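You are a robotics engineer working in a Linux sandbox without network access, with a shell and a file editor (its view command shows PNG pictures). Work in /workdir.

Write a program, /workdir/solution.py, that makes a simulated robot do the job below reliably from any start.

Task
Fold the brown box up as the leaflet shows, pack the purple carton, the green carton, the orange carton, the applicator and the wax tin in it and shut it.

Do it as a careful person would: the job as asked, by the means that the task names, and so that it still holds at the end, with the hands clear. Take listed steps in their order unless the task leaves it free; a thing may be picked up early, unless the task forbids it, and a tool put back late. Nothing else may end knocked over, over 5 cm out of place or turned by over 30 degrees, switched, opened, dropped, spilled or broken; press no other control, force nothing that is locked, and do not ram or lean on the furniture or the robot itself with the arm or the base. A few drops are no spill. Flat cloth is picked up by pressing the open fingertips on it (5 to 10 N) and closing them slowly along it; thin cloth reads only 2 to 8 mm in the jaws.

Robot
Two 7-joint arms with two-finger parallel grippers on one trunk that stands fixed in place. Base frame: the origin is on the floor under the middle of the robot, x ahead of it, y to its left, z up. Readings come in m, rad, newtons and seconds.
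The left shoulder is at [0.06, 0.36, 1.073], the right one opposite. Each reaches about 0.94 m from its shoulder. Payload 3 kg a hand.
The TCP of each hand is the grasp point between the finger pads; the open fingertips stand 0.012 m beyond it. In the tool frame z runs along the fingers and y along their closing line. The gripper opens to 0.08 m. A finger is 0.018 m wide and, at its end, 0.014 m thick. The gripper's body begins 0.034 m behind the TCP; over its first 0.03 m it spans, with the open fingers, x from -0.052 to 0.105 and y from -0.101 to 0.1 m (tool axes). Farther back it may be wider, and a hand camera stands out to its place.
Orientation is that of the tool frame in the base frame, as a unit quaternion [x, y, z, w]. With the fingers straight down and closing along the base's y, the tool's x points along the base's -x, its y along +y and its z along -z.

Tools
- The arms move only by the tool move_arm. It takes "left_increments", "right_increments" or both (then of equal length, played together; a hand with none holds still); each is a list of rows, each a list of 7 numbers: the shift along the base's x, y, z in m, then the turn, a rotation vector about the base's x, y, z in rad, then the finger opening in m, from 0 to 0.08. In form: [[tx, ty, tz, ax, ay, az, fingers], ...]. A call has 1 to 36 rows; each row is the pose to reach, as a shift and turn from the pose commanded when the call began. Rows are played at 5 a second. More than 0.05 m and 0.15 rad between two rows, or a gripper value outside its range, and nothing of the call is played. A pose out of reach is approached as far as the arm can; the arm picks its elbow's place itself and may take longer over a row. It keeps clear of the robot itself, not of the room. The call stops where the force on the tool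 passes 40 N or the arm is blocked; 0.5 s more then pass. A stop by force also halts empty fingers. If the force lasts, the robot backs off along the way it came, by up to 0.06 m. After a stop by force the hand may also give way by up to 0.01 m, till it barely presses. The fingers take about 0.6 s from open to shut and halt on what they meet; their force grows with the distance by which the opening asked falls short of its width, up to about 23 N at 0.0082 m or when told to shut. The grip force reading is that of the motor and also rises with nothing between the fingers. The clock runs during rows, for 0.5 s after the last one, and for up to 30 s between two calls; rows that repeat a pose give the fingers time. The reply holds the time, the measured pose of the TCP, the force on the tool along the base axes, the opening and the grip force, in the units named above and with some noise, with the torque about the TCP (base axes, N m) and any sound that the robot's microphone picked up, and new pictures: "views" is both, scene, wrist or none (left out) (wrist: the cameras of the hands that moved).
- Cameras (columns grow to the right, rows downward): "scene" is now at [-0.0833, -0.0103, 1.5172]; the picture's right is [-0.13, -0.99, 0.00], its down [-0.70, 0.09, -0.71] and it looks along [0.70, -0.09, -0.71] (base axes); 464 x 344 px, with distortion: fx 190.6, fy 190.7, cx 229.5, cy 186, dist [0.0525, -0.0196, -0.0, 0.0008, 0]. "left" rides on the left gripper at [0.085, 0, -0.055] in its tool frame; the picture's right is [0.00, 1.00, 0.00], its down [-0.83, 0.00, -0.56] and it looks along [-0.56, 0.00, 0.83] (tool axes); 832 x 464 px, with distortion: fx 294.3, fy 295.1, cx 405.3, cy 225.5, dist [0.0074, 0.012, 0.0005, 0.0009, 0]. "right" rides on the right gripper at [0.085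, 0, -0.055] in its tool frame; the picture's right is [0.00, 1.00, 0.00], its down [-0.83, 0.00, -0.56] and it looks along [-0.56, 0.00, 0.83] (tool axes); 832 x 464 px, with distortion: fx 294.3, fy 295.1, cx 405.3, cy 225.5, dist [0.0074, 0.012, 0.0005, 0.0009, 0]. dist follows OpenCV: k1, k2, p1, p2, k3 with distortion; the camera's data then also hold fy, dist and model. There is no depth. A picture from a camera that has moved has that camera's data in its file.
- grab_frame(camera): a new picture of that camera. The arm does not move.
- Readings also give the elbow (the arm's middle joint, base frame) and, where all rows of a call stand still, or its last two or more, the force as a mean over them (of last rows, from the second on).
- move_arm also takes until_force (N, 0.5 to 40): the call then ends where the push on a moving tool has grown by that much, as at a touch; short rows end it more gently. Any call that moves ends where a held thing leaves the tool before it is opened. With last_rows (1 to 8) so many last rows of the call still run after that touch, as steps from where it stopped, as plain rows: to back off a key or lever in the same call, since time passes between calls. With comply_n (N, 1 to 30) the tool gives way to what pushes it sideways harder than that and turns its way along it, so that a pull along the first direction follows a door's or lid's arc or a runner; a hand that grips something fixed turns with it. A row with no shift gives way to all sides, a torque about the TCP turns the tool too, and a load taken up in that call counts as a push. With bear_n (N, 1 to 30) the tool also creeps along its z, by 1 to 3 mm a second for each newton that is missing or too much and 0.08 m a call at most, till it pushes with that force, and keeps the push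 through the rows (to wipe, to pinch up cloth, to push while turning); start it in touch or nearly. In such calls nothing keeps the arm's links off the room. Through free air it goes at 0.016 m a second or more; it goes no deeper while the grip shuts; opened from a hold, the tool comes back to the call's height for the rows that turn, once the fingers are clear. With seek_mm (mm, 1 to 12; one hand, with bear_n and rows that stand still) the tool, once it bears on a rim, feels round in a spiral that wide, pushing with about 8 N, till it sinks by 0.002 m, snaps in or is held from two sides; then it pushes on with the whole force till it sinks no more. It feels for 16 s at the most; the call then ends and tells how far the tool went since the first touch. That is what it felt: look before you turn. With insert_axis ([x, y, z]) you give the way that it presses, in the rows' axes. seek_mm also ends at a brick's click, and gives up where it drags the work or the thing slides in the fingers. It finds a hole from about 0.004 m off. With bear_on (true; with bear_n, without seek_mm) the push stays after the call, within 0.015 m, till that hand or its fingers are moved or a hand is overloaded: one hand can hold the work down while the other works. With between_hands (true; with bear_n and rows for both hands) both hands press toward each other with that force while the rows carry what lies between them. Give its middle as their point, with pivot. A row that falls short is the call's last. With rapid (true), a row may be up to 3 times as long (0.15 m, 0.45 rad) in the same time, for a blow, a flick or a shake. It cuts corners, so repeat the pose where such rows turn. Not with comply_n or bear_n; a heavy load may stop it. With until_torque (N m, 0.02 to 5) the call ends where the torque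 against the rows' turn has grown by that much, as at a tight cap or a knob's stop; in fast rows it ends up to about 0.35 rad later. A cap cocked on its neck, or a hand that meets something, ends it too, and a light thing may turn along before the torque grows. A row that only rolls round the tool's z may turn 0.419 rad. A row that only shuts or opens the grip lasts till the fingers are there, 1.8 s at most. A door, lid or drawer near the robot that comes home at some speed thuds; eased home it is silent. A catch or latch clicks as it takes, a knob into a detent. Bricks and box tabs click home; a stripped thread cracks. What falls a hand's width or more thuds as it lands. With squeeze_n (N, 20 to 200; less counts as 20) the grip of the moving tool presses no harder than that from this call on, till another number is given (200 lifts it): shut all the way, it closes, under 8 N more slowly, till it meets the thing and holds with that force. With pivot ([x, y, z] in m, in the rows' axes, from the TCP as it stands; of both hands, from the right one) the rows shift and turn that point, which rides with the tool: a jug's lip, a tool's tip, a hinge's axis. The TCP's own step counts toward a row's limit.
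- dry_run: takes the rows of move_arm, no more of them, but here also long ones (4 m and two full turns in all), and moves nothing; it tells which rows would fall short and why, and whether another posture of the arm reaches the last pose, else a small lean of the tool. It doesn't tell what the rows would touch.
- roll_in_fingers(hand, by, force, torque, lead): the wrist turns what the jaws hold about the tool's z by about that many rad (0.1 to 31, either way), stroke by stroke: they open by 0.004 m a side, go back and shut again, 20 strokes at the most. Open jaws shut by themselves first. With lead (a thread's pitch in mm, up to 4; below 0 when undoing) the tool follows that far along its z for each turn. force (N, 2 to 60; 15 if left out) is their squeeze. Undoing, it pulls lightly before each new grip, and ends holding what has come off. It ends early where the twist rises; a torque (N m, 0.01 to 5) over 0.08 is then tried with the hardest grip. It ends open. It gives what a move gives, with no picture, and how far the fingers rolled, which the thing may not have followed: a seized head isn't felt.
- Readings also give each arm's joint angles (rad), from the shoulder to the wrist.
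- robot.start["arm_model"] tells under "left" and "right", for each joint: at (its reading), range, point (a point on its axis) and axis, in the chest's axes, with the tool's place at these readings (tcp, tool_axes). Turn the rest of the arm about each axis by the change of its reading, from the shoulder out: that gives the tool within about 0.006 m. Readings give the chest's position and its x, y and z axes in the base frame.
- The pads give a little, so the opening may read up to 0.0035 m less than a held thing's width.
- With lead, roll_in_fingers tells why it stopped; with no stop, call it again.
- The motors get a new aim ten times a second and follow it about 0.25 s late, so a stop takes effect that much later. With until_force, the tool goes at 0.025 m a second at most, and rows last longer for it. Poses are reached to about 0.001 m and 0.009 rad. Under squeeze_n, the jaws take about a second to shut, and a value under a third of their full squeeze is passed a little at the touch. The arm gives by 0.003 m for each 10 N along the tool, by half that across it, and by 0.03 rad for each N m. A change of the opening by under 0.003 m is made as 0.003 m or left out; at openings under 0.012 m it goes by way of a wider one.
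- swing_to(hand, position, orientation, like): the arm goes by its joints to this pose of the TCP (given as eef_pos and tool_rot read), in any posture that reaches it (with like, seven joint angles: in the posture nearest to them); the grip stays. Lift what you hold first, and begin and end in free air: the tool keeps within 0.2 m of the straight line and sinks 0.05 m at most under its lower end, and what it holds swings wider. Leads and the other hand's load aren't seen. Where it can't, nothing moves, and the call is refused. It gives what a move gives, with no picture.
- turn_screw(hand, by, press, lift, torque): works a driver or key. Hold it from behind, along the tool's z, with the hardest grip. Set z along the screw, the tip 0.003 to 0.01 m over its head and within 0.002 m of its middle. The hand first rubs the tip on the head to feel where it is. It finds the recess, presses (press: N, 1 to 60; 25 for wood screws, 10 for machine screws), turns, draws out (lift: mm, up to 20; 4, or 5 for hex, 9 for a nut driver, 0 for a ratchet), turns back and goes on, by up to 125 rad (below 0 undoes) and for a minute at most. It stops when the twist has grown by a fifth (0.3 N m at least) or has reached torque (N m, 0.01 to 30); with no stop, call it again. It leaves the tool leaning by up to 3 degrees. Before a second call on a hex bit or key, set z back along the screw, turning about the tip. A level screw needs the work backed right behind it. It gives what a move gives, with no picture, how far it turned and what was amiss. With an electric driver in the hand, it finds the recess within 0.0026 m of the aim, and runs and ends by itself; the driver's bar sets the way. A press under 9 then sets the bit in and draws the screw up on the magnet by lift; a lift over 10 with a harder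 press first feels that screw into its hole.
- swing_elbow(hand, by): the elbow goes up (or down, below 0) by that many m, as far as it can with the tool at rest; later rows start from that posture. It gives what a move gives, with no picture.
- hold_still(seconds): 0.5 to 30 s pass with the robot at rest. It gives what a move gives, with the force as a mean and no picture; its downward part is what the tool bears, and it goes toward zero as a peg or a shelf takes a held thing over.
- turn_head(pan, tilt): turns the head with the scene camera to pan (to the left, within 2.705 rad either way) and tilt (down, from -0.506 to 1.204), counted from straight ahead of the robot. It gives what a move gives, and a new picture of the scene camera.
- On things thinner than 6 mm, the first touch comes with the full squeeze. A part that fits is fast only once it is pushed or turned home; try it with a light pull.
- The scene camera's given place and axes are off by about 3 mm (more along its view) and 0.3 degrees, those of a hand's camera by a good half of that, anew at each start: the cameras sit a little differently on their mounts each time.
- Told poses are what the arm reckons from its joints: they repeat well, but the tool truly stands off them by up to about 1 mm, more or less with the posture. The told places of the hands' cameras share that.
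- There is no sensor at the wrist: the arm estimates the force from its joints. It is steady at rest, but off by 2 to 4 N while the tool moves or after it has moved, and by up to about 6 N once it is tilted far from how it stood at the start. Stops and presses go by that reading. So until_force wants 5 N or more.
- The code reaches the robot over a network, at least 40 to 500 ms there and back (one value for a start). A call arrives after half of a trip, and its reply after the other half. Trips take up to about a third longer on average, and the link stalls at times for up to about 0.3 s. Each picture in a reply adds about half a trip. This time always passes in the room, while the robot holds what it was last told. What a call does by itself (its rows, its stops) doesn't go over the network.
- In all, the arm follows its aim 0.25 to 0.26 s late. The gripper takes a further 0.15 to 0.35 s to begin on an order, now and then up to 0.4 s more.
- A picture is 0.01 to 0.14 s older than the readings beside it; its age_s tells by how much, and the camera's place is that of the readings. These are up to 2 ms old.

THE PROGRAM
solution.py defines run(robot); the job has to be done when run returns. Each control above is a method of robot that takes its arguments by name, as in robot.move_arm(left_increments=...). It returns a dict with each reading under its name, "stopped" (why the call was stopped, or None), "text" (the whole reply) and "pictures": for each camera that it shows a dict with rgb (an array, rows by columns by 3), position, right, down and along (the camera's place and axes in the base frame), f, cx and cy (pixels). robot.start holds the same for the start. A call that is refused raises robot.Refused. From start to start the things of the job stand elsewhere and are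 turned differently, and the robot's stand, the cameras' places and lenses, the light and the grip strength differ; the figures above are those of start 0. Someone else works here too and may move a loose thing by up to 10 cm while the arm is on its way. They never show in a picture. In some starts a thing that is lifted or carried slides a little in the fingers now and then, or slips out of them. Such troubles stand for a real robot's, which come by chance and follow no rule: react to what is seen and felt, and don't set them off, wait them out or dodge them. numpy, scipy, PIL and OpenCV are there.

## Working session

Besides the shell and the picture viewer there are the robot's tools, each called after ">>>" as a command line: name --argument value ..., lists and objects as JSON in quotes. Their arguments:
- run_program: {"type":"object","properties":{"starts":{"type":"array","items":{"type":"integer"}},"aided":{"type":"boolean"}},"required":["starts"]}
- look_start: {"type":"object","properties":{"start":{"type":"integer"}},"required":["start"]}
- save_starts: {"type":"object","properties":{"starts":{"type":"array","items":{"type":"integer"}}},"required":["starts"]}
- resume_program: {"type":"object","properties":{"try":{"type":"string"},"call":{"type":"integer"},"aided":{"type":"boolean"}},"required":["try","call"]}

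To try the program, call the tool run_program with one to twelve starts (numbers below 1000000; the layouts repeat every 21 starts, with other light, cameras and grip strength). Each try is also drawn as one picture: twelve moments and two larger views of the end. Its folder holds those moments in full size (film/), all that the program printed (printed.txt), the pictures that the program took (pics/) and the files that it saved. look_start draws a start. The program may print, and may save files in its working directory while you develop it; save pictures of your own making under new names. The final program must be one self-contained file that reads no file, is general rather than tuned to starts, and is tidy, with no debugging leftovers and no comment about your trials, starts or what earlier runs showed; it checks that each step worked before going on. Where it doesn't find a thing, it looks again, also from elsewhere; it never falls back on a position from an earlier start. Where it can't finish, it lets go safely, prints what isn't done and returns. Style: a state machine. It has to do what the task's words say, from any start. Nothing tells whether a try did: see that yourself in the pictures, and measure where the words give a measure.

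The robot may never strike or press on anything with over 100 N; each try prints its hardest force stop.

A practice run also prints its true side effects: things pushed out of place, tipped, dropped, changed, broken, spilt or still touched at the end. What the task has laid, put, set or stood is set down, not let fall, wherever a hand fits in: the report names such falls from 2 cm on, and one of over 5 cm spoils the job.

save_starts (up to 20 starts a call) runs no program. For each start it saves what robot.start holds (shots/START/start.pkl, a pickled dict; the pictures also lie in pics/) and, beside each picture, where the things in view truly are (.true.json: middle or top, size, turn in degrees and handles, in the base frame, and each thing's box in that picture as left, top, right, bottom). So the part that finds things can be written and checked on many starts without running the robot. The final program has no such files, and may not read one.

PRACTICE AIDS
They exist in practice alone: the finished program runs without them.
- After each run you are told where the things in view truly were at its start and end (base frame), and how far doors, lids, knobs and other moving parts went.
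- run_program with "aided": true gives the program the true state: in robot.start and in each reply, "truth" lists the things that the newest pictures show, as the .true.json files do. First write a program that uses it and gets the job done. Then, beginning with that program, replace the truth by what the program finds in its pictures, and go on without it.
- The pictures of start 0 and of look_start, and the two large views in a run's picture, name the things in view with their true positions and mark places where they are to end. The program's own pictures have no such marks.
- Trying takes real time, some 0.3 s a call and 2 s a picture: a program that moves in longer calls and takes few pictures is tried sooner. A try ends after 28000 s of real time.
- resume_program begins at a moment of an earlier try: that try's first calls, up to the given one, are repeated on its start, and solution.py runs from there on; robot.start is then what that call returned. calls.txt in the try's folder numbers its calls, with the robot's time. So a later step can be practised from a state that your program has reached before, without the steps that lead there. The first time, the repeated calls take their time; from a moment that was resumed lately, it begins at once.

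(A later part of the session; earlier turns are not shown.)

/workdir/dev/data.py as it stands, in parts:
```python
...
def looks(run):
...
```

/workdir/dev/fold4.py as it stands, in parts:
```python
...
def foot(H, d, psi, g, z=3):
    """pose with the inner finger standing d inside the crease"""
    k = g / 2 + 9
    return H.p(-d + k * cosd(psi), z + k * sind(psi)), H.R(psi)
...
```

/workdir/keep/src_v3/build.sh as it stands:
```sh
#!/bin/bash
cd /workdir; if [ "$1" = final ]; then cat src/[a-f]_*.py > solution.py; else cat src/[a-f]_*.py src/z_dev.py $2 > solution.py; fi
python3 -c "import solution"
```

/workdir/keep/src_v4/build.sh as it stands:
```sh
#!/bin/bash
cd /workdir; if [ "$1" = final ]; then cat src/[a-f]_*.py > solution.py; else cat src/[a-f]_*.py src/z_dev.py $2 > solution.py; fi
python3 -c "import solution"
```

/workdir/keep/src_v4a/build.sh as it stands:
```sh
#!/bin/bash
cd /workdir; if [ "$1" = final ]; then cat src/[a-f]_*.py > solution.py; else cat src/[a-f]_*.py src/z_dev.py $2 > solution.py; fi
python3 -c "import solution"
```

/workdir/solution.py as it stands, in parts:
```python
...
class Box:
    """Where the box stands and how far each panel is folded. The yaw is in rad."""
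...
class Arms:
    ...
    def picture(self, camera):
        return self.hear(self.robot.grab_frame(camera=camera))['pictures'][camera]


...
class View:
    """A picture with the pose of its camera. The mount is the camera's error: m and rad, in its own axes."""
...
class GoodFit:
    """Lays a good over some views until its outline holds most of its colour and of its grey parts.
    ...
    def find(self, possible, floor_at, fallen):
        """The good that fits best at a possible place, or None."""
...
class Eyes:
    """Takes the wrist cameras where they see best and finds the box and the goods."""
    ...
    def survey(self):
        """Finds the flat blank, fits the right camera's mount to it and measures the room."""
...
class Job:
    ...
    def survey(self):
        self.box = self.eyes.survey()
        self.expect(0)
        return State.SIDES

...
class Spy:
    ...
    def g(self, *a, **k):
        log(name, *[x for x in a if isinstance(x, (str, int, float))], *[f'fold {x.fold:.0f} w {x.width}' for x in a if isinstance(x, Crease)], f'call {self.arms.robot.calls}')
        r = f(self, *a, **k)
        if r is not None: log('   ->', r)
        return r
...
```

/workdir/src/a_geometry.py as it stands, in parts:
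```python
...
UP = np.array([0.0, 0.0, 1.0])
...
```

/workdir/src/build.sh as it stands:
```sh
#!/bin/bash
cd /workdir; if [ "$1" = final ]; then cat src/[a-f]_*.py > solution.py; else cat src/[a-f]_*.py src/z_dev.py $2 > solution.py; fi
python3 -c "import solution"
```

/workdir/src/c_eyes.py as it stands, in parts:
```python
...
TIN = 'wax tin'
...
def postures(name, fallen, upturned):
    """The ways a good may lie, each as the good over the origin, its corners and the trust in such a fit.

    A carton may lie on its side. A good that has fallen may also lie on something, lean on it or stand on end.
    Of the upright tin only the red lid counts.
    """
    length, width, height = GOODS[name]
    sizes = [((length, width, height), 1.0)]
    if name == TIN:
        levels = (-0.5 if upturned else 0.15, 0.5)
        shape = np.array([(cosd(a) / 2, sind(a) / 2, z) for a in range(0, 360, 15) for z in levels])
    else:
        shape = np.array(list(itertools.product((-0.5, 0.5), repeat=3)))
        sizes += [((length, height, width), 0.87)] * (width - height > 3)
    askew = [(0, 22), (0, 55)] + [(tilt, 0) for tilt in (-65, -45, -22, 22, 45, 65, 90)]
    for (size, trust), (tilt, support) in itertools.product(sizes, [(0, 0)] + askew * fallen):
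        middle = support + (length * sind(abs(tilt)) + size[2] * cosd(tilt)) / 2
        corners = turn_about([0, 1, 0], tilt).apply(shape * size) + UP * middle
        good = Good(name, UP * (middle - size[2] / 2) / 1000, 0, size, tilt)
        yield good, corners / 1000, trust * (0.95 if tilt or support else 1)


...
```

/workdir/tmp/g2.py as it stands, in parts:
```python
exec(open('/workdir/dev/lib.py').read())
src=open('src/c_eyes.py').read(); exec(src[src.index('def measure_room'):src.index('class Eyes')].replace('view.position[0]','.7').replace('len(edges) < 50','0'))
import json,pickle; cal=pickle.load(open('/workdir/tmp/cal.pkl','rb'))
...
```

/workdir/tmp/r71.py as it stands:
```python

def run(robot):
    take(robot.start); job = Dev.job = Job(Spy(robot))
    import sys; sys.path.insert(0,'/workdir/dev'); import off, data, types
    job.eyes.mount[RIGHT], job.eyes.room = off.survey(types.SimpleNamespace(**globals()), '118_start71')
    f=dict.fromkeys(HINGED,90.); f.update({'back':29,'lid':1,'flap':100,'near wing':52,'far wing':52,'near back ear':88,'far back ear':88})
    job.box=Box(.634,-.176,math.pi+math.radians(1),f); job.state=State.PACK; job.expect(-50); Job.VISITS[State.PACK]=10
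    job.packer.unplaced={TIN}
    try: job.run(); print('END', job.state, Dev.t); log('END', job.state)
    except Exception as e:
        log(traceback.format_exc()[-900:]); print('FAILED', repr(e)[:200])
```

```bash
cd /workdir && cut -c1-220 runs/120_start71/log.txt | tail -n +61 | grep -v parked; cat > tmp/tl.py <<'E'
import sys; sys.path[:0]=['/workdir','/workdir/dev']
import solution as S, data, off, numpy as np
eyes=S.Eyes(None); m,eyes.room=off.survey(S,'118_start71'); eyes.fallen={S.TIN}
for l in data.looks('120_start71'):
    if l['kind']=='box' and l['t']<2000:
        V=[S.View(data.picture(f),m) for f in l['files']]; box=S.Box(*l['est'])
        ok=lambda s: eyes.room.edge<s[0]<1 and -.6<s[1]<.36
        print(round(l['t']),l['things'].get(S.TIN,{}).get('tilt'),[(g.tilt,g.foot.round(3)) if g else None for up in (0,1) for g in [S.GoodFit(V,S.TIN,up).find(ok,lambda s:S.TABLE,True)]])
E
OMP_NUM_THREADS=1 python3 tmp/tl.py
```

```text
 1910 pick wax tin right pitch 0 open 59 rise 15 h 9 call 94
 1917    moved wax tin [0.6, -0.007, 0.762] -> [0.6, -0.007, 0.792] 2.0 86
 1917    to [  20. -170.    3.]
 1918    moved wax tin [0.6, -0.007, 0.792] -> [0.6, -0.007, 0.805] 1.0 86
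 1919    moved wax tin [0.6, -0.007, 0.805] -> [0.609, -0.008, 0.804] -2.0 86
 1923    moved wax tin [0.609, -0.008, 0.804] -> [0.61, -0.008, 0.762] -2.0 87
 1926    moved wax tin [0.61, -0.008, 0.762] -> [0.613, -0.008, 0.763] -2.0 86
 1932    box (0.631,-0.174,+0.8)  q0.93
 1932    goods wax(0.613,-0.006,-88)E(-0,2,2,0d,t86) in: 4
 1939    hover wax(0.613,-0.004,89)E(0,4,2,0d,t86)
 1939 pick wax tin right pitch 0 open 59 rise 15 h 9 call 108
 1946    moved wax tin [0.614, -0.009, 0.762] -> [0.602, -0.025, 0.75] -73.0 0
 1946    STOP stopped in row 3 (right hand): the held thing left the tool; the commanded 
 1948    SETBACK the wax tin slipped out
 1963    box (0.631,-0.174,+0.8)  q0.91
 1963    goods in: 4
 1970    hover wax(0.602,-0.025,-29)
 1970 pick wax tin right pitch 0 open 59 rise 0 h 9 call 122
 1978    moved wax tin [0.602, -0.026, 0.75] -> [0.602, -0.026, 0.78] -74.0 0
 1978    to [-40.  50.   3.]
 1979    moved wax tin [0.602, -0.026, 0.78] -> [0.602, -0.026, 0.824] -74.0 0
 1981    moved wax tin [0.602, -0.026, 0.824] -> [0.673, -0.226, 0.824] -58.0 1
 1987    moved wax tin [0.673, -0.226, 0.824] -> [0.674, -0.226, 0.753] -58.0 0
 1996    box (0.631,-0.174,+0.8)  q0.87
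 1996    goods in: pur[-53. -26.] gre[47. 44.] ora[ -2. -22.] app[ 49. -33.] wax[-41.  51.]
 2007    box (0.631,-0.175,+0.8)  q0.90
 2007 shut_lid call 138
 2045    moved purple carton [0.685, -0.142, 0.756] -> [0.687, -0.138, 0.756] -84.0 0
 2045    moved green carton [0.59, -0.219, 0.752] -> [0.594, -0.219, 0.752] -84.0 0
 2045    moved wax tin [0.678, -0.221, 0.753] -> [0.682, -0.218, 0.753] -53.0 0
 2046    moved purple carton [0.687, -0.138, 0.756] -> [0.692, -0.14, 0.756] -85.0 0
 2046    moved green carton [0.594, -0.219, 0.752] -> [0.599, -0.22, 0.752] -85.0 0
 2046    moved orange carton [0.637, -0.147, 0.753] -> [0.642, -0.148, 0.753] -85.0 0
 2046    moved applicator [0.585, -0.142, 0.754] -> [0.59, -0.143, 0.754] -85.0 0
 2046    moved wax tin [0.682, -0.218, 0.753] -> [0.687, -0.22, 0.753] -54.0 0
 2056    -> 178.51351351351352
 2075    box (0.641,-0.171,+5.0) BW=90 LID=90 RW=88 RBE=90 LW=88 LBE=90 q1.03
 2075 press_lid call 165
 2101    -> 53.49999999999999
 2106    box (0.641,-0.171,+5.0)  E:RW-8 q0.97
 2119 END State.DONE
1712 86 [None, None]
1756 86 [(65, array([ 0.616, -0.002,  0.755])), (65, array([0.616, 0.002, 0.755]))]
1785 86 [(65, array([ 0.607, -0.007,  0.755])), (65, array([ 0.606, -0.003,  0.755]))]
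1815 86 [(65, array([ 0.608, -0.005,  0.755])), (65, array([ 0.607, -0.002,  0.755]))]
1844 86 [(65, array([ 0.607, -0.006,  0.755])), (65, array([ 0.608, -0.002,  0.755]))]
1873 86 [(65, array([ 0.61 , -0.007,  0.755])), (65, array([ 0.61 , -0.002,  0.755]))]
1902 86 [(65, array([ 0.6  , -0.005,  0.755])), (65, array([ 0.599, -0.002,  0.755]))]
1932 86 [(65, array([ 0.613, -0.006,  0.755])), (65, array([ 0.612, -0.002,  0.755]))]
1963 0 [(0, array([ 0.602, -0.025,  0.74 ])), (0, array([ 0.602, -0.024,  0.74 ]))]
1996 0 [(0, array([ 0.674, -0.226,  0.74 ])), (-22, array([ 0.674, -0.226,  0.748]))]
```

```bash
cd /workdir && python3 - <<'E'
p='src/c_eyes.py'; s=open(p).read()
a="askew = [(0, 22), (0, 55)] + [(tilt, 0) for tilt in (-65, -45, -22, 22, 45, 65, 90)]"
b="askew = [(0, 22), (0, 55)] + [(sign * tilt, 0) for tilt in (22, 45, 65, 90) for sign in (-1, 1)]"
assert a in s; open(p,'w').write(s.replace(a,b))
E
src/build.sh dev; OMP_NUM_THREADS=1 python3 tmp/tl.py
```

```text
1712 86 [None, None]
1756 86 [(65, array([ 0.616, -0.002,  0.755])), (65, array([0.616, 0.002, 0.755]))]
1785 86 [(65, array([ 0.607, -0.007,  0.755])), (65, array([ 0.606, -0.003,  0.755]))]
1815 86 [(65, array([ 0.608, -0.005,  0.755])), (65, array([ 0.607, -0.002,  0.755]))]
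1844 86 [(65, array([ 0.607, -0.006,  0.755])), (65, array([ 0.608, -0.002,  0.755]))]
1873 86 [(65, array([ 0.61 , -0.007,  0.755])), (65, array([ 0.61 , -0.002,  0.755]))]
1902 86 [(65, array([ 0.6  , -0.005,  0.755])), (65, array([ 0.599, -0.002,  0.755]))]
1932 86 [(65, array([ 0.613, -0.006,  0.755])), (65, array([ 0.612, -0.002,  0.755]))]
1963 0 [(0, array([ 0.602, -0.025,  0.74 ])), (0, array([ 0.602, -0.024,  0.74 ]))]
1996 0 [(0, array([ 0.674, -0.226,  0.74 ])), (-22, array([ 0.674, -0.226,  0.748]))]
```

```bash
cd /workdir && python3 - <<'E'
p='src/c_eyes.py'; s=open(p).read()
b="askew = [(0, 22), (0, 55)] + [(tilt, 0) for tilt in (-65, -45, -22, 22, 45, 65, 90)]"
a="askew = [(0, 22), (0, 55)] + [(sign * tilt, 0) for tilt in (22, 45, 65, 90) for sign in (-1, 1)]"
assert a in s; s=s.replace(a,b)
a="""        yield good, corners / 1000, trust"""
b="""        if name == TIN and abs(tilt) > 60:      # it may stand on its rim, and is to be taken below its middle
            good = good._replace(foot=good.foot - UP * 0.006, tilt=90)
        yield good, corners / 1000, trust"""
assert a in s; s=s.replace(a,b)
open(p,'w').write(s)
E
src/build.sh dev tmp/r71.py
```

```text
(no output)
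```

>>> resume_program --try "118_start71" --call 643 --aided true

```text
start 71: the program ran to its end; ended at 1966 s after 96 calls; force stops 0; side effects: none; picture: runs/121_start71/film.png
truly, at the start (base frame, m): brown box middle [0.679, -0.132, 0.741], turned 171.0 degrees; purple carton middle [0.687, 0.262, 0.757], turned -98.0 degrees; brown box inside top [0.679, -0.134, 0.743], turned 171.0 degrees; green carton middle [0.751, 0.253, 0.753], turned -98.0 degrees; orange carton middle [0.814, 0.243, 0.754], turned -98.0 degrees; applicator middle [0.873, 0.235, 0.755], turned -98.0 degrees; wax tin middle [0.937, 0.225, 0.754], turned -98.0 degrees; brown box right side middle [0.553, -0.112, 0.741], turned to 0.0 degrees (shut 90.0, open 0.0); brown box right back ear middle [0.535, -0.228, 0.741], turned to 0.0 degrees (shut 90.0, open 0.0); brown box right front ear middle [0.571, 0.004, 0.741], turned to -0.0 degrees (shut 90.0, open 0.0); brown box right lid wing middle [0.526, -0.346, 0.741], turned to 0.0 degrees (shut 90.0, open 0.0); brown box back wall middle [0.661, -0.249, 0.741], turned to -0.0 degrees (shut 90.0, open 0.0); brown box front wall middle [0.698, -0.015, 0.741], turned to -0.0 degrees (shut 90.0, open 0.0); brown box lid middle [0.643, -0.361, 0.741], turned to 0.0 degrees (shut 90.0, open 0.0); brown box wall top middle [0.702, 0.014, 0.741], turned to -0.0 degrees (shut 90.0, open 0.0); brown box inner wall middle [0.707, 0.043, 0.741], turned to -0.0 degrees (shut 90.0, open 0.0)
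truly, at the end (base frame, m): brown box middle [0.64, -0.17, 0.741], turned -175.0 degrees; purple carton middle [0.691, -0.139, 0.756], turned -84.0 degrees; green carton middle [0.598, -0.219, 0.752], turned -85.0 degrees; orange carton middle [0.641, -0.147, 0.753], turned -85.0 degrees; wax tin middle [0.686, -0.219, 0.753], turned -65.0 degrees; teal towel middle [0.698, -0.621, 0.759], its own corners [[0.714, -0.613, 0.741], [0.76, -0.7, 0.741], [0.714, -0.652, 0.791], [0.595, -0.533, 0.741]], 29% lying open
truly, parts that move: brown box right side turns from 90 (shut) to 0 (open) degrees: 0 at the start, 0 to 90 on the way, 89.5 at the end; brown box right back ear turns from 90 (shut) to 0 (open) degrees: 0 at the start, 0 to 90 on the way, 90 at the end; brown box right front ear turns from 90 (shut) to 0 (open) degrees: -0 at the start, -0 to 89.6 on the way, 89.6 at the end; brown box right lid wing turns from 90 (shut) to 0 (open) degrees: 0 at the start, 0 to 97.3 on the way, 88 at the end; brown box back wall turns from 90 (shut) to 0 (open) degrees: -0 at the start, -0 to 90.5 on the way, 90.5 at the end; brown box front wall turns from 90 (shut) to 0 (open) degrees: -0 at the start, -0 to 89.5 on the way, 89.5 at the end; brown box lid turns from 90 (shut) to 0 (open) degrees: 0 at the start, -0.7 to 90.3 on the way, 90.3 at the end; brown box wall top turns from 90 (shut) to 0 (open) degrees: -0 at the start, -0 to 90.6 on the way, 90.6 at the end
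END State.DONE 1965.7
```

```bash
cd /workdir && cut -c1-160 runs/121_start71/log.txt | grep -v "parked\|moved [pgoa]" | head -44
```

```text
 1713    box (0.631,-0.174,+0.8) FW=90 WT=91 IW=89 BW=29 FL=101 RS=90 RW=52 RBE=85 LS=89 LW=52 LFE=90 LBE=84 q0.97
 1713    goods wax(0.761,0.124,-34)E(-4,5,-4,0d,t86) in: 4
 1726    hover wax(0.767,0.118,-16)E(2,-1,-13,0d,t86)
 1726 pick wax tin left pitch 0 open 59 rise 9 h 9 call 7
 1732    moved wax tin [0.765, 0.119, 0.763] -> [0.78, 0.121, 0.763] -6.0 89
 1732    SETBACK the wax tin is not between the fingers
 1733    moved wax tin [0.78, 0.121, 0.763] -> [0.78, 0.121, 0.766] -7.0 89
 1736    moved wax tin [0.78, 0.121, 0.766] -> [0.798, 0.117, 0.763] -3.0 86
 1748    box (0.631,-0.174,+0.8)  q0.92
 1763    goods wax(0.795,0.114,81)E(-3,-3,-4,0d,t86) in: 4
 1767    hover wax(0.798,0.115,83)E(0,-2,-4,0d,t86)
 1767 pick wax tin left pitch 0 open 59 rise 9 h 9 call 23
 1775    moved wax tin [0.798, 0.117, 0.763] -> [0.798, 0.117, 0.792] -3.0 86
 1775    to [  20. -170.    3.]
 1776    moved wax tin [0.798, 0.117, 0.792] -> [0.798, 0.117, 0.804] -3.0 86
 1781    moved wax tin [0.798, 0.117, 0.804] -> [0.64, 0.017, 0.805] -150.0 63
 1783    moved wax tin [0.64, 0.017, 0.805] -> [0.609, -0.003, 0.805] -131.0 52
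 1787    moved wax tin [0.609, -0.003, 0.805] -> [0.61, -0.003, 0.763] -131.0 51
 1790    moved wax tin [0.61, -0.003, 0.763] -> [0.6, 0.019, 0.75] -85.0 0
 1806    box (0.631,-0.174,+0.8)  q0.94
 1806    goods in: 4
 1813    hover wax(0.600,0.019,-39)
 1813 pick wax tin right pitch 0 open 59 rise 0 h 9 call 40
 1821    moved wax tin [0.601, 0.019, 0.75] -> [0.6, 0.019, 0.78] -85.0 0
 1821    to [-40.  50.   3.]
 1822    moved wax tin [0.6, 0.019, 0.78] -> [0.6, 0.02, 0.823] -85.0 0
 1824    moved wax tin [0.6, 0.02, 0.823] -> [0.673, -0.226, 0.824] -69.0 0
 1830    moved wax tin [0.673, -0.226, 0.824] -> [0.673, -0.226, 0.753] -69.0 0
 1840    box (0.631,-0.174,+0.8)  q0.89
 1840    goods in: pur[-53. -26.] gre[47. 45.] ora[ -2. -22.] app[ 49. -32.] wax[-41.  51.]
 1851    box (0.631,-0.175,+0.8)  q0.88
 1851 shut_lid call 56
 1890    moved wax tin [0.677, -0.22, 0.753] -> [0.682, -0.217, 0.753] -65.0 0
 1892    moved wax tin [0.682, -0.217, 0.753] -> [0.686, -0.219, 0.753] -65.0 0
 1902    -> 178.51351351351352
 1920    box (0.640,-0.170,+5.0) BW=90 LID=89 RW=88 RFE=90 RBE=90 LW=88 LBE=90 q1.02
 1920 press_lid call 83
 1945    -> 53.50012009739902
 1950    box (0.640,-0.170,+5.0)  q0.94
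 1966 END State.DONE
```

```bash
cd /workdir && src/build.sh final && awk 'length>120{print FILENAME": "FNR}' solution.py; cp solution.py keep/final_v5.py; rm -rf keep/src_v5; cp -r src keep/src_v5; diff keep/final_v4.py solution.py | grep -c '^>'
```

```text
13
```

>>> run_program --starts '[77,78,79,80,81,82,83,85,86,88]' --aided false

```text
start 77: the program ran to its end; ended at 1932 s after 727 calls; force stops 0; side effects: none; picture: runs/122_start77/film.png
truly, at the start (base frame, m): brown box middle [0.697, -0.247, 0.741], turned 157.0 degrees; purple carton middle [0.625, 0.119, 0.757], turned -85.0 degrees; brown box inside top [0.696, -0.248, 0.743], turned 157.0 degrees; green carton middle [0.69, 0.126, 0.753], turned -85.0 degrees; orange carton middle [0.754, 0.132, 0.754], turned -85.0 degrees; applicator middle [0.812, 0.137, 0.755], turned -85.0 degrees; wax tin middle [0.877, 0.143, 0.754], turned -85.0 degrees; brown box back wall middle [0.652, -0.356, 0.741], turned to -0.0 degrees (shut 90.0, open 0.0); brown box right back ear middle [0.534, -0.306, 0.741], turned to 0.0 degrees (shut 90.0, open 0.0); brown box right side middle [0.578, -0.198, 0.741], turned to 0.0 degrees (shut 90.0, open 0.0); brown box lid middle [0.608, -0.46, 0.741], turned to -0.0 degrees (shut 90.0, open 0.0); brown box left back ear middle [0.77, -0.404, 0.741], turned to 0.0 degrees (shut 90.0, open 0.0); blue goods tray middle [0.75, 0.131, 0.744], turned -85.0 degrees; brown box left side middle [0.815, -0.296, 0.741], turned to 0.0 degrees (shut 90.0, open 0.0); brown box right lid wing middle [0.498, -0.419, 0.741], turned to 0.0 degrees (shut 90.0, open 0.0); brown box front wall middle [0.742, -0.138, 0.741], turned to -0.0 degrees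 (shut 90.0, open 0.0)
truly, at the end (base frame, m): wax tin middle [0.68, -0.235, 0.753], turned -171.0 degrees; teal towel middle [0.698, -0.72, 0.759], its own corners [[0.714, -0.712, 0.741], [0.76, -0.799, 0.741], [0.715, -0.752, 0.791], [0.6, -0.623, 0.741]], 29% lying open; brown box back wall middle [0.643, -0.279, 0.768], turned to 90.5 degrees (shut 90.0, open 0.0)
truly, parts that move: brown box back wall turns from 90 (shut) to 0 (open) degrees: -0 at the start, -1.5 to 90.5 on the way, 90.5 at the end; brown box right back ear turns from 90 (shut) to 0 (open) degrees: 0 at the start, -18.2 to 150.9 on the way, 90 at the end; brown box right side turns from 90 (shut) to 0 (open) degrees: 0 at the start, 0 to 142.9 on the way, 89.3 at the end; brown box lid turns from 90 (shut) to 0 (open) degrees: -0 at the start, -0.8 to 90.7 on the way, 90.7 at the end; brown box left back ear turns from 90 (shut) to 0 (open) degrees: 0 at the start, -9.5 to 147.2 on the way, 90 at the end; brown box left side turns from 90 (shut) to 0 (open) degrees: 0 at the start, 0 to 140.5 on the way, 89.3 at the end; brown box right lid wing turns from 90 (shut) to 0 (open) degrees: 0 at the start, 0 to 95.1 on the way, 88 at the end; brown box front wall turns from 90 (shut) to 0 (open) degrees: -0 at the start, -0.1 to 90.5 on the way, 89.5 at the end

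start 78: the program ran to its end; ended at 1971 s after 715 calls; force stops 1, the hardest at 40 N; side effects: none; picture: runs/122_start78/film.png
truly, at the start (base frame, m): brown box middle [0.7, -0.225, 0.741], turned 178.0 degrees; purple carton middle [0.589, 0.063, 0.757], turned -84.0 degrees; brown box inside top [0.7, -0.227, 0.743], turned 178.0 degrees; green carton middle [0.653, 0.07, 0.753], turned -84.0 degrees; orange carton middle [0.717, 0.077, 0.754], turned -84.0 degrees; applicator middle [0.776, 0.083, 0.755], turned -84.0 degrees; wax tin middle [0.84, 0.09, 0.754], turned -84.0 degrees; brown box right back ear middle [0.568, -0.337, 0.741], turned to 0.0 degrees (shut 90.0, open 0.0); brown box right lid wing middle [0.573, -0.455, 0.741], turned to 0.0 degrees (shut 90.0, open 0.0); brown box back wall middle [0.695, -0.343, 0.741], turned to -0.0 degrees (shut 90.0, open 0.0); brown box right side middle [0.572, -0.22, 0.741], turned to 0.0 degrees (shut 90.0, open 0.0); brown box lid middle [0.691, -0.456, 0.741], turned to 0.0 degrees (shut 90.0, open 0.0); blue goods tray middle [0.713, 0.076, 0.744], turned -84.0 degrees; brown box right front ear middle [0.578, -0.102, 0.741], turned to -0.0 degrees (shut 90.0, open 0.0); brown box lid flap middle [0.686, -0.565, 0.741], turned to 0.0 degrees (shut 90.0, open 0.0); brown box left back ear middle [0.823, -0.348, 0.741], turned to 0.0 degrees (shut 90.0, open 0.0)
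truly, at the end (base frame, m): brown box middle [0.634, -0.217, 0.741], turned -178.0 degrees; wax tin middle [0.674, -0.266, 0.753], turned 38.0 degrees; teal towel middle [0.698, -0.77, 0.759], its own corners [[0.714, -0.763, 0.741], [0.76, -0.85, 0.741], [0.714, -0.802, 0.791], [0.6, -0.674, 0.741]], 29% lying open; brown box back wall middle [0.638, -0.308, 0.768], turned to 90.5 degrees (shut 90.0, open 0.0)
truly, parts that move: brown box right back ear turns from 90 (shut) to 0 (open) degrees: 0 at the start, -17.4 to 150.2 on the way, 90 at the end; brown box right lid wing turns from 90 (shut) to 0 (open) degrees: 0 at the start, 0 to 99.3 on the way, 88 at the end; brown box back wall turns from 90 (shut) to 0 (open) degrees: -0 at the start, -1.1 to 90.5 on the way, 90.5 at the end; brown box right side turns from 90 (shut) to 0 (open) degrees: 0 at the start, 0 to 142.5 on the way, 89.5 at the end; brown box lid turns from 90 (shut) to 0 (open) degrees: 0 at the start, -0.8 to 90.8 on the way, 90.8 at the end; brown box right front ear turns from 90 (shut) to 0 (open) degrees: -0 at the start, -17.5 to 140.5 on the way, 89.6 at the end; brown box lid flap turns from 90 (shut) to 0 (open) degrees: 0 at the start, -0.1 to 172 on the way, 101.3 at the end; brown box left back ear turns from 90 (shut) to 0 (open) degrees: 0 at the start, -12.2 to 147.2 on the way, 90 at the end

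start 79: the program ran to its end; ended at 2187 s after 851 calls; force stops 0; side effects: none; picture: runs/122_start79/film.png
truly, at the start (base frame, m): brown box middle [0.71, -0.213, 0.741], turned 158.0 degrees; purple carton middle [0.591, 0.09, 0.757], turned -82.0 degrees; brown box inside top [0.71, -0.214, 0.743], turned 158.0 degrees; green carton middle [0.655, 0.098, 0.753], turned -82.0 degrees; orange carton middle [0.719, 0.107, 0.754], turned -82.0 degrees; applicator middle [0.777, 0.115, 0.755], turned -82.0 degrees; wax tin middle [0.842, 0.123, 0.754], turned -82.0 degrees; brown box right back ear middle [0.548, -0.274, 0.741], turned to 0.0 degrees (shut 90.0, open 0.0); brown box right side middle [0.591, -0.165, 0.741], turned to 0.0 degrees (shut 90.0, open 0.0); brown box back wall middle [0.666, -0.323, 0.741], turned to -0.0 degrees (shut 90.0, open 0.0); blue goods tray middle [0.715, 0.106, 0.744], turned -82.0 degrees; brown box right lid wing middle [0.514, -0.387, 0.741], turned to 0.0 degrees (shut 90.0, open 0.0); brown box lid middle [0.624, -0.427, 0.741], turned to 0.0 degrees (shut 90.0, open 0.0); brown box right front ear middle [0.635, -0.056, 0.741], turned to -0.0 degrees (shut 90.0, open 0.0); brown box left back ear middle [0.785, -0.37, 0.741], turned to 0.0 degrees (shut 90.0, open 0.0); brown box front wall middle [0.754, -0.103, 0.741], turned to -0.0 degrees (shut 90.0, open 0.0)
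truly, at the end (base frame, m): brown box middle [0.637, -0.191, 0.741], turned -176.0 degrees; wax tin middle [0.68, -0.238, 0.753], turned 10.0 degrees; teal towel middle [0.698, -0.72, 0.759], its own corners [[0.714, -0.713, 0.741], [0.76, -0.8, 0.741], [0.714, -0.752, 0.791], [0.6, -0.624, 0.741]], 29% lying open; brown box back wall middle [0.643, -0.282, 0.768], turned to 90.5 degrees (shut 90.0, open 0.0)
truly, parts that move: brown box right back ear turns from 90 (shut) to 0 (open) degrees: 0 at the start, -18.7 to 149.2 on the way, 90 at the end; brown box right side turns from 90 (shut) to 0 (open) degrees: 0 at the start, 0 to 143 on the way, 89.5 at the end; brown box back wall turns from 90 (shut) to 0 (open) degrees: -0 at the start, -2.1 to 90.5 on the way, 90.5 at the end; brown box right lid wing turns from 90 (shut) to 0 (open) degrees: 0 at the start, 0 to 101.2 on the way, 88 at the end; brown box lid turns from 90 (shut) to 0 (open) degrees: 0 at the start, -0.9 to 90.9 on the way, 90.9 at the end; brown box right front ear turns from 90 (shut) to 0 (open) degrees: -0 at the start, -18.7 to 140 on the way, 89.6 at the end; brown box left back ear turns from 90 (shut) to 0 (open) degrees: 0 at the start, -12.4 to 146.6 on the way, 90 at the end; brown box front wall turns from 90 (shut) to 0 (open) degrees: -0 at the start, -0.3 to 90.5 on the way, 89.5 at the end

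start 80: the program ran to its end; ended at 2342 s after 849 calls; force stops 3, the hardest at 40 N; side effects: none; picture: runs/122_start80/film.png
truly, at the start (base frame, m): brown box middle [0.667, -0.159, 0.741], turned 168.0 degrees; purple carton middle [0.587, 0.13, 0.757], turned -92.0 degrees; brown box inside top [0.667, -0.16, 0.743], turned 168.0 degrees; green carton middle [0.652, 0.127, 0.753], turned -92.0 degrees; orange carton middle [0.716, 0.125, 0.754], turned -92.0 degrees; applicator middle [0.775, 0.122, 0.755], turned -92.0 degrees; wax tin middle [0.84, 0.12, 0.754], turned -92.0 degrees; brown box right back ear middle [0.517, -0.246, 0.741], turned to 0.0 degrees (shut 90.0, open 0.0); brown box right lid wing middle [0.502, -0.363, 0.741], turned to 0.0 degrees (shut 90.0, open 0.0); brown box right side middle [0.542, -0.131, 0.741], turned to -0.0 degrees (shut 90.0, open 0.0); brown box back wall middle [0.642, -0.274, 0.741], turned to -0.0 degrees (shut 90.0, open 0.0); brown box lid middle [0.618, -0.384, 0.741], turned to 0.0 degrees (shut 90.0, open 0.0); blue goods tray middle [0.712, 0.125, 0.744], turned -92.0 degrees; brown box right front ear middle [0.568, -0.016, 0.741], turned to -0.0 degrees (shut 90.0, open 0.0); brown box lid flap middle [0.595, -0.49, 0.741], turned to 0.0 degrees (shut 90.0, open 0.0); brown box left back ear middle [0.767, -0.301, 0.741], turned to 0.0 degrees (shut 90.0, open 0.0)
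truly, at the end (base frame, m): brown box middle [0.637, -0.184, 0.741], turned -175.0 degrees; purple carton middle [0.687, -0.155, 0.756], turned -85.0 degrees; green carton middle [0.593, -0.232, 0.752], turned -86.0 degrees; wax tin middle [0.68, -0.231, 0.753], turned -91.0 degrees; teal towel middle [0.698, -0.72, 0.759], its own corners [[0.714, -0.713, 0.741], [0.76, -0.8, 0.741], [0.714, -0.752, 0.791], [0.6, -0.624, 0.741]], 29% lying open; brown box right back ear middle [0.572, -0.278, 0.768], turned to 90.0 degrees (shut 90.0, open 0.0); brown box back wall middle [0.644, -0.275, 0.768], turned to 90.5 degrees (shut 90.0, open 0.0); blue goods tray middle [0.712, 0.125, 0.744], turned -92.0 degrees
truly, parts that move: brown box right back ear turns from 90 (shut) to 0 (open) degrees: 0 at the start, -18.8 to 150.2 on the way, 90 at the end; brown box right lid wing turns from 90 (shut) to 0 (open) degrees: 0 at the start, 0 to 100.2 on the way, 88 at the end; brown box right side turns from 90 (shut) to 0 (open) degrees: -0 at the start, -0.1 to 143 on the way, 89.5 at the end; brown box back wall turns from 90 (shut) to 0 (open) degrees: -0 at the start, -1.4 to 90.5 on the way, 90.5 at the end; brown box lid turns from 90 (shut) to 0 (open) degrees: 0 at the start, -0.8 to 90.9 on the way, 90.9 at the end; brown box right front ear turns from 90 (shut) to 0 (open) degrees: -0 at the start, -18.8 to 141.8 on the way, 89.6 at the end; brown box lid flap turns from 90 (shut) to 0 (open) degrees: 0 at the start, 0 to 172 on the way, 101.6 at the end; brown box left back ear turns from 90 (shut) to 0 (open) degrees: 0 at the start, -12 to 144.9 on the way, 90 at the end

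start 81: the program ran to its end; ended at 2172 s after 715 calls; force stops 3, the hardest at 40 N; side effects: none; picture: runs/122_start81/film.png
truly, at the start (base frame, m): brown box middle [0.691, -0.232, 0.741], turned -175.0 degrees; purple carton middle [0.578, 0.115, 0.757], turned -86.0 degrees; brown box inside top [0.691, -0.233, 0.743], turned -175.0 degrees; green carton middle [0.643, 0.119, 0.753], turned -86.0 degrees; orange carton middle [0.707, 0.124, 0.754], turned -86.0 degrees; applicator middle [0.766, 0.127, 0.755], turned -86.0 degrees; wax tin middle [0.831, 0.132, 0.754], turned -86.0 degrees; brown box right side middle [0.563, -0.242, 0.741], turned to 0.0 degrees (shut 90.0, open 0.0); brown box right back ear middle [0.574, -0.36, 0.741], turned to 0.0 degrees (shut 90.0, open 0.0); brown box back wall middle [0.701, -0.349, 0.741], turned to -0.0 degrees (shut 90.0, open 0.0); brown box right front ear middle [0.554, -0.125, 0.741], turned to -0.0 degrees (shut 90.0, open 0.0); brown box front wall middle [0.681, -0.114, 0.741], turned to -0.0 degrees (shut 90.0, open 0.0); brown box wall top middle [0.679, -0.084, 0.741], turned to -0.0 degrees (shut 90.0, open 0.0); brown box right lid wing middle [0.594, -0.475, 0.741], turned to 0.0 degrees (shut 90.0, open 0.0); brown box left side middle [0.819, -0.221, 0.741], turned to 0.0 degrees (shut 90.0, open 0.0); brown box inner wall middle [0.676, -0.055, 0.741], turned to -0.0 degrees (shut 90.0, open 0.0)
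truly, at the end (base frame, m): brown box middle [0.638, -0.185, 0.741], turned -176.0 degrees; wax tin middle [0.682, -0.233, 0.753], turned 7.0 degrees; teal towel middle [0.698, -0.72, 0.759], its own corners [[0.714, -0.712, 0.741], [0.76, -0.799, 0.741], [0.715, -0.752, 0.791], [0.6, -0.623, 0.741]], 29% lying open; brown box back wall middle [0.645, -0.276, 0.768], turned to 90.5 degrees (shut 90.0, open 0.0); blue goods tray middle [0.703, 0.123, 0.744], turned -86.0 degrees
truly, parts that move: brown box right side turns from 90 (shut) to 0 (open) degrees: 0 at the start, 0 to 143.3 on the way, 89.5 at the end; brown box right back ear turns from 90 (shut) to 0 (open) degrees: 0 at the start, -19.4 to 150.2 on the way, 90 at the end; brown box back wall turns from 90 (shut) to 0 (open) degrees: -0 at the start, -1.4 to 90.5 on the way, 90.5 at the end; brown box right front ear turns from 90 (shut) to 0 (open) degrees: -0 at the start, -19.5 to 140.3 on the way, 89.6 at the end; brown box front wall turns from 90 (shut) to 0 (open) degrees: -0 at the start, -0.7 to 90.5 on the way, 89.5 at the end; brown box wall top turns from 90 (shut) to 0 (open) degrees: -0 at the start, -0 to 111.3 on the way, 90.9 at the end; brown box right lid wing turns from 90 (shut) to 0 (open) degrees: 0 at the start, 0 to 100.6 on the way, 88 at the end; brown box left side turns from 90 (shut) to 0 (open) degrees: 0 at the start, 0 to 140.9 on the way, 89.4 at the end

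start 82: the program ran to its end; ended at 1949 s after 766 calls; force stops 1, the hardest at 40 N; side effects: none; picture: runs/122_start82/film.png
truly, at the start (base frame, m): brown box middle [0.714, -0.244, 0.741], turned -178.0 degrees; purple carton middle [0.589, 0.093, 0.757], turned -55.0 degrees; brown box inside top [0.714, -0.245, 0.743], turned -178.0 degrees; green carton middle [0.643, 0.13, 0.753], turned -55.0 degrees; orange carton middle [0.695, 0.166, 0.754], turned -55.0 degrees; applicator middle [0.744, 0.2, 0.755], turned -55.0 degrees; wax tin middle [0.797, 0.237, 0.754], turned -55.0 degrees; brown box right side middle [0.586, -0.248, 0.741], turned to 0.0 degrees (shut 90.0, open 0.0); blue goods tray middle [0.692, 0.164, 0.744], turned -55.0 degrees; brown box right front ear middle [0.582, -0.13, 0.741], turned to -0.0 degrees (shut 90.0, open 0.0); brown box right back ear middle [0.589, -0.365, 0.741], turned to 0.0 degrees (shut 90.0, open 0.0); brown box front wall middle [0.71, -0.125, 0.741], turned to -0.0 degrees (shut 90.0, open 0.0); brown box wall top middle [0.709, -0.095, 0.741], turned to -0.0 degrees (shut 90.0, open 0.0); brown box back wall middle [0.717, -0.362, 0.741], turned to -0.0 degrees (shut 90.0, open 0.0); brown box inner wall middle [0.708, -0.066, 0.741], turned to -0.0 degrees (shut 90.0, open 0.0); brown box right lid wing middle [0.603, -0.482, 0.741], turned to 0.0 degrees (shut 90.0, open 0.0)
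truly, at the end (base frame, m): wax tin middle [0.679, -0.236, 0.753], turned -37.0 degrees; teal towel middle [0.698, -0.72, 0.759], its own corners [[0.714, -0.712, 0.741], [0.76, -0.799, 0.741], [0.715, -0.752, 0.791], [0.6, -0.623, 0.741]], 29% lying open; blue goods tray middle [0.692, 0.164, 0.744], turned -55.0 degrees; brown box back wall middle [0.641, -0.279, 0.768], turned to 90.5 degrees (shut 90.0, open 0.0)
truly, parts that move: brown box right side turns from 90 (shut) to 0 (open) degrees: 0 at the start, 0 to 143.1 on the way, 89.4 at the end; brown box right front ear turns from 90 (shut) to 0 (open) degrees: -0 at the start, -18.9 to 138.8 on the way, 89.6 at the end; brown box right back ear turns from 90 (shut) to 0 (open) degrees: 0 at the start, -18.8 to 149 on the way, 90 at the end; brown box front wall turns from 90 (shut) to 0 (open) degrees: -0 at the start, -0.3 to 90.5 on the way, 89.5 at the end; brown box wall top turns from 90 (shut) to 0 (open) degrees: -0 at the start, -0.2 to 120.3 on the way, 90.8 at the end; brown box back wall turns from 90 (shut) to 0 (open) degrees: -0 at the start, -1.2 to 90.5 on the way, 90.5 at the end; brown box inner wall turns from 90 (shut) to 0 (open) degrees: -0 at the start, -2.8 to 109.1 on the way, 88.5 at the end; brown box right lid wing turns from 90 (shut) to 0 (open) degrees: 0 at the start, 0 to 97.2 on the way, 88 at the end

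start 83: the program ran to its end; ended at 1965 s after 767 calls; force stops 2, the hardest at 42 N; side effects: none; picture: runs/122_start83/film.png
truly, at the start (base frame, m): brown box middle [0.663, -0.265, 0.741], turned 164.0 degrees; purple carton middle [0.605, 0.103, 0.757], turned -99.0 degrees; brown box inside top [0.662, -0.267, 0.743], turned 164.0 degrees; green carton middle [0.669, 0.093, 0.753], turned -99.0 degrees; orange carton middle [0.733, 0.082, 0.754], turned -99.0 degrees; applicator middle [0.791, 0.073, 0.755], turned -99.0 degrees; wax tin middle [0.855, 0.062, 0.754], turned -99.0 degrees; brown box right side middle [0.539, -0.231, 0.741], turned to -0.0 degrees (shut 90.0, open 0.0); brown box right back ear middle [0.508, -0.344, 0.741], turned to 0.0 degrees (shut 90.0, open 0.0); brown box right front ear middle [0.571, -0.117, 0.741], turned to -0.0 degrees (shut 90.0, open 0.0); brown box back wall middle [0.631, -0.379, 0.741], turned to -0.0 degrees (shut 90.0, open 0.0); brown box right lid wing middle [0.486, -0.46, 0.741], turned to 0.0 degrees (shut 90.0, open 0.0); brown box front wall middle [0.694, -0.151, 0.741], turned to -0.0 degrees (shut 90.0, open 0.0); brown box wall top middle [0.702, -0.122, 0.741], turned to -0.0 degrees (shut 90.0, open 0.0); brown box lid middle [0.601, -0.488, 0.741], turned to -0.0 degrees (shut 90.0, open 0.0); brown box inner wall middle [0.71, -0.094, 0.741], turned to -0.0 degrees (shut 90.0, open 0.0)
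truly, at the end (base frame, m): brown box middle [0.635, -0.185, 0.741], turned -176.0 degrees; purple carton middle [0.685, -0.156, 0.756], turned -86.0 degrees; brown box inside top [0.635, -0.187, 0.743], turned -176.0 degrees; orange carton middle [0.636, -0.163, 0.753], turned -86.0 degrees; wax tin middle [0.678, -0.233, 0.753], turned -170.0 degrees; teal towel middle [0.698, -0.77, 0.759], its own corners [[0.714, -0.763, 0.741], [0.76, -0.85, 0.741], [0.714, -0.802, 0.791], [0.6, -0.674, 0.741]], 29% lying open; brown box back wall middle [0.642, -0.277, 0.768], turned to 90.5 degrees (shut 90.0, open 0.0)
truly, parts that move: brown box right side turns from 90 (shut) to 0 (open) degrees: -0 at the start, -0.1 to 142.9 on the way, 89.3 at the end; brown box right back ear turns from 90 (shut) to 0 (open) degrees: 0 at the start, -18.4 to 149 on the way, 90 at the end; brown box right front ear turns from 90 (shut) to 0 (open) degrees: -0 at the start, -18.4 to 141 on the way, 89.6 at the end; brown box back wall turns from 90 (shut) to 0 (open) degrees: -0 at the start, -1.4 to 90.5 on the way, 90.5 at the end; brown box right lid wing turns from 90 (shut) to 0 (open) degrees: 0 at the start, 0 to 93.9 on the way, 88 at the end; brown box front wall turns from 90 (shut) to 0 (open) degrees: -0 at the start, -0.2 to 90.5 on the way, 89.5 at the end; brown box wall top turns from 90 (shut) to 0 (open) degrees: -0 at the start, -0.1 to 134.4 on the way, 91.3 at the end; brown box lid turns from 90 (shut) to 0 (open) degrees: -0 at the start, -0.8 to 90.5 on the way, 90.5 at the end

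start 85: the program ran to its end; ended at 2234 s after 879 calls; force stops 6, the hardest at 42 N; side effects: none; picture: runs/122_start85/film.png
truly, at the start (base frame, m): brown box middle [0.668, -0.23, 0.741], turned 160.0 degrees; purple carton middle [0.588, 0.091, 0.757], turned -87.0 degrees; brown box inside top [0.668, -0.232, 0.743], turned 160.0 degrees; green carton middle [0.653, 0.095, 0.753], turned -87.0 degrees; orange carton middle [0.717, 0.099, 0.754], turned -87.0 degrees; applicator middle [0.776, 0.102, 0.755], turned -87.0 degrees; wax tin middle [0.841, 0.106, 0.754], turned -87.0 degrees; brown box right side middle [0.548, -0.186, 0.741], turned to -0.0 degrees (shut 90.0, open 0.0); blue goods tray middle [0.713, 0.099, 0.744], turned -87.0 degrees; brown box right back ear middle [0.508, -0.296, 0.741], turned to 0.0 degrees (shut 90.0, open 0.0); brown box back wall middle [0.627, -0.341, 0.741], turned to -0.0 degrees (shut 90.0, open 0.0); brown box right front ear middle [0.589, -0.076, 0.741], turned to -0.0 degrees (shut 90.0, open 0.0); brown box front wall middle [0.709, -0.119, 0.741], turned to -0.0 degrees (shut 90.0, open 0.0); brown box wall top middle [0.72, -0.091, 0.741], turned to -0.0 degrees (shut 90.0, open 0.0); brown box right lid wing middle [0.477, -0.41, 0.741], turned to 0.0 degrees (shut 90.0, open 0.0); brown box left side middle [0.789, -0.274, 0.741], turned to 0.0 degrees (shut 90.0, open 0.0)
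truly, at the end (base frame, m): brown box middle [0.631, -0.185, 0.741], turned -176.0 degrees; wax tin middle [0.674, -0.233, 0.753], turned 8.0 degrees; teal towel middle [0.698, -0.72, 0.759], its own corners [[0.714, -0.713, 0.741], [0.76, -0.8, 0.741], [0.714, -0.752, 0.791], [0.6, -0.624, 0.741]], 29% lying open; brown box back wall middle [0.638, -0.276, 0.768], turned to 90.5 degrees (shut 90.0, open 0.0)
truly, parts that move: brown box right side turns from 90 (shut) to 0 (open) degrees: -0 at the start, -0 to 142 on the way, 89.5 at the end; brown box right back ear turns from 90 (shut) to 0 (open) degrees: 0 at the start, -15.9 to 148.4 on the way, 90 at the end; brown box back wall turns from 90 (shut) to 0 (open) degrees: -0 at the start, -1.6 to 90.5 on the way, 90.5 at the end; brown box right front ear turns from 90 (shut) to 0 (open) degrees: -0 at the start, -15.9 to 140.4 on the way, 89.6 at the end; brown box front wall turns from 90 (shut) to 0 (open) degrees: -0 at the start, -0.2 to 90.5 on the way, 89.5 at the end; brown box wall top turns from 90 (shut) to 0 (open) degrees: -0 at the start, -0.1 to 114.8 on the way, 90.4 at the end; brown box right lid wing turns from 90 (shut) to 0 (open) degrees: 0 at the start, 0 to 94.3 on the way, 88 at the end; brown box left side turns from 90 (shut) to 0 (open) degrees: 0 at the start, 0 to 141.8 on the way, 89.4 at the end

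start 86: the program ran to its end; ended at 2030 s after 737 calls; force stops 2, the hardest at 46 N; side effects: none; picture: runs/122_start86/film.png
truly, at the start (base frame, m): brown box middle [0.669, -0.187, 0.741], turned 168.0 degrees; purple carton middle [0.617, 0.2, 0.757], turned -107.0 degrees; brown box inside top [0.668, -0.189, 0.743], turned 168.0 degrees; green carton middle [0.679, 0.18, 0.753], turned -107.0 degrees; orange carton middle [0.74, 0.161, 0.754], turned -107.0 degrees; applicator middle [0.797, 0.144, 0.755], turned -107.0 degrees; wax tin middle [0.859, 0.124, 0.754], turned -107.0 degrees; brown box back wall middle [0.644, -0.303, 0.741], turned to -0.0 degrees (shut 90.0, open 0.0); brown box right side middle [0.544, -0.16, 0.741], turned to -0.0 degrees (shut 90.0, open 0.0); brown box left side middle [0.794, -0.214, 0.741], turned to 0.0 degrees (shut 90.0, open 0.0); brown box right back ear middle [0.519, -0.275, 0.741], turned to 0.0 degrees (shut 90.0, open 0.0); brown box left back ear middle [0.769, -0.329, 0.741], turned to 0.0 degrees (shut 90.0, open 0.0); brown box front wall middle [0.694, -0.071, 0.741], turned to -0.0 degrees (shut 90.0, open 0.0); brown box lid middle [0.621, -0.413, 0.741], turned to 0.0 degrees (shut 90.0, open 0.0); brown box wall top middle [0.7, -0.042, 0.741], turned to -0.0 degrees (shut 90.0, open 0.0); brown box right front ear middle [0.568, -0.045, 0.741], turned to -0.0 degrees (shut 90.0, open 0.0)
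truly, at the end (base frame, m): brown box middle [0.64, -0.187, 0.741], turned -175.0 degrees; wax tin middle [0.683, -0.236, 0.753], turned 168.0 degrees; teal towel middle [0.698, -0.671, 0.759], its own corners [[0.714, -0.663, 0.741], [0.76, -0.75, 0.741], [0.714, -0.702, 0.791], [0.592, -0.603, 0.741]], 28% lying open; brown box back wall middle [0.647, -0.278, 0.768], turned to 90.5 degrees (shut 90.0, open 0.0); blue goods tray middle [0.737, 0.162, 0.744], turned -107.0 degrees
truly, parts that move: brown box back wall turns from 90 (shut) to 0 (open) degrees: -0 at the start, -1.2 to 90.5 on the way, 90.5 at the end; brown box right side turns from 90 (shut) to 0 (open) degrees: -0 at the start, -0 to 143.4 on the way, 89.3 at the end; brown box left side turns from 90 (shut) to 0 (open) degrees: 0 at the start, 0 to 141.6 on the way, 89.3 at the end; brown box right back ear turns from 90 (shut) to 0 (open) degrees: 0 at the start, -19.8 to 148.7 on the way, 90 at the end; brown box left back ear turns from 90 (shut) to 0 (open) degrees: 0 at the start, -11.8 to 144.7 on the way, 90 at the end; brown box front wall turns from 90 (shut) to 0 (open) degrees: -0 at the start, -0.2 to 90.5 on the way, 89.5 at the end; brown box lid turns from 90 (shut) to 0 (open) degrees: 0 at the start, -0.8 to 90.7 on the way, 90.7 at the end; brown box wall top turns from 90 (shut) to 0 (open) degrees: -0 at the start, -0.1 to 104.2 on the way, 89.2 at the end

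start 88: the program ran to its end; ended at 1945 s after 737 calls; force stops 0; side effects: none; picture: runs/122_start88/film.png
truly, at the start (base frame, m): brown box middle [0.723, -0.262, 0.741], turned -178.0 degrees; purple carton middle [0.633, 0.044, 0.757], turned -91.0 degrees; brown box inside top [0.723, -0.264, 0.743], turned -178.0 degrees; green carton middle [0.698, 0.044, 0.753], turned -91.0 degrees; orange carton middle [0.762, 0.043, 0.754], turned -91.0 degrees; applicator middle [0.821, 0.043, 0.755], turned -91.0 degrees; wax tin middle [0.886, 0.042, 0.754], turned -91.0 degrees; brown box right side middle [0.595, -0.266, 0.741], turned to 0.0 degrees (shut 90.0, open 0.0); brown box right back ear middle [0.598, -0.383, 0.741], turned to 0.0 degrees (shut 90.0, open 0.0); brown box back wall middle [0.726, -0.38, 0.741], turned to -0.0 degrees (shut 90.0, open 0.0); brown box right front ear middle [0.592, -0.148, 0.741], turned to -0.0 degrees (shut 90.0, open 0.0); brown box front wall middle [0.72, -0.144, 0.741], turned to -0.0 degrees (shut 90.0, open 0.0); brown box right lid wing middle [0.611, -0.5, 0.741], turned to 0.0 degrees (shut 90.0, open 0.0); brown box wall top middle [0.719, -0.114, 0.741], turned to -0.0 degrees (shut 90.0, open 0.0); brown box lid middle [0.729, -0.493, 0.741], turned to 0.0 degrees (shut 90.0, open 0.0); brown box inner wall middle [0.718, -0.085, 0.741], turned to -0.0 degrees (shut 90.0, open 0.0)
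truly, at the end (base frame, m): brown box middle [0.67, -0.231, 0.741], turned -176.0 degrees; wax tin middle [0.713, -0.279, 0.753], turned -145.0 degrees; teal towel middle [0.748, -0.77, 0.759], its own corners [[0.764, -0.763, 0.741], [0.81, -0.85, 0.741], [0.764, -0.802, 0.791], [0.65, -0.674, 0.741]], 29% lying open; brown box back wall middle [0.677, -0.322, 0.768], turned to 90.5 degrees (shut 90.0, open 0.0); brown box right lid wing middle [0.573, -0.24, 0.772], turned to 88.0 degrees (shut 90.0, open 0.0); brown box right side middle [0.569, -0.239, 0.768], turned to 89.4 degrees (shut 90.0, open 0.0)
truly, parts that move: brown box right side turns from 90 (shut) to 0 (open) degrees: 0 at the start, 0 to 142.4 on the way, 89.4 at the end; brown box right back ear turns from 90 (shut) to 0 (open) degrees: 0 at the start, -17 to 147.4 on the way, 90 at the end; brown box back wall turns from 90 (shut) to 0 (open) degrees: -0 at the start, -1.1 to 90.5 on the way, 90.5 at the end; brown box right front ear turns from 90 (shut) to 0 (open) degrees: -0 at the start, -17.1 to 138.6 on the way, 89.6 at the end; brown box front wall turns from 90 (shut) to 0 (open) degrees: -0 at the start, -0.2 to 90.5 on the way, 89.5 at the end; brown box right lid wing turns from 90 (shut) to 0 (open) degrees: 0 at the start, 0 to 100.4 on the way, 88 at the end; brown box wall top turns from 90 (shut) to 0 (open) degrees: -0 at the start, -0 to 126 on the way, 91 at the end; brown box lid turns from 90 (shut) to 0 (open) degrees: 0 at the start, -0.8 to 90.9 on the way, 90.9 at the end
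```

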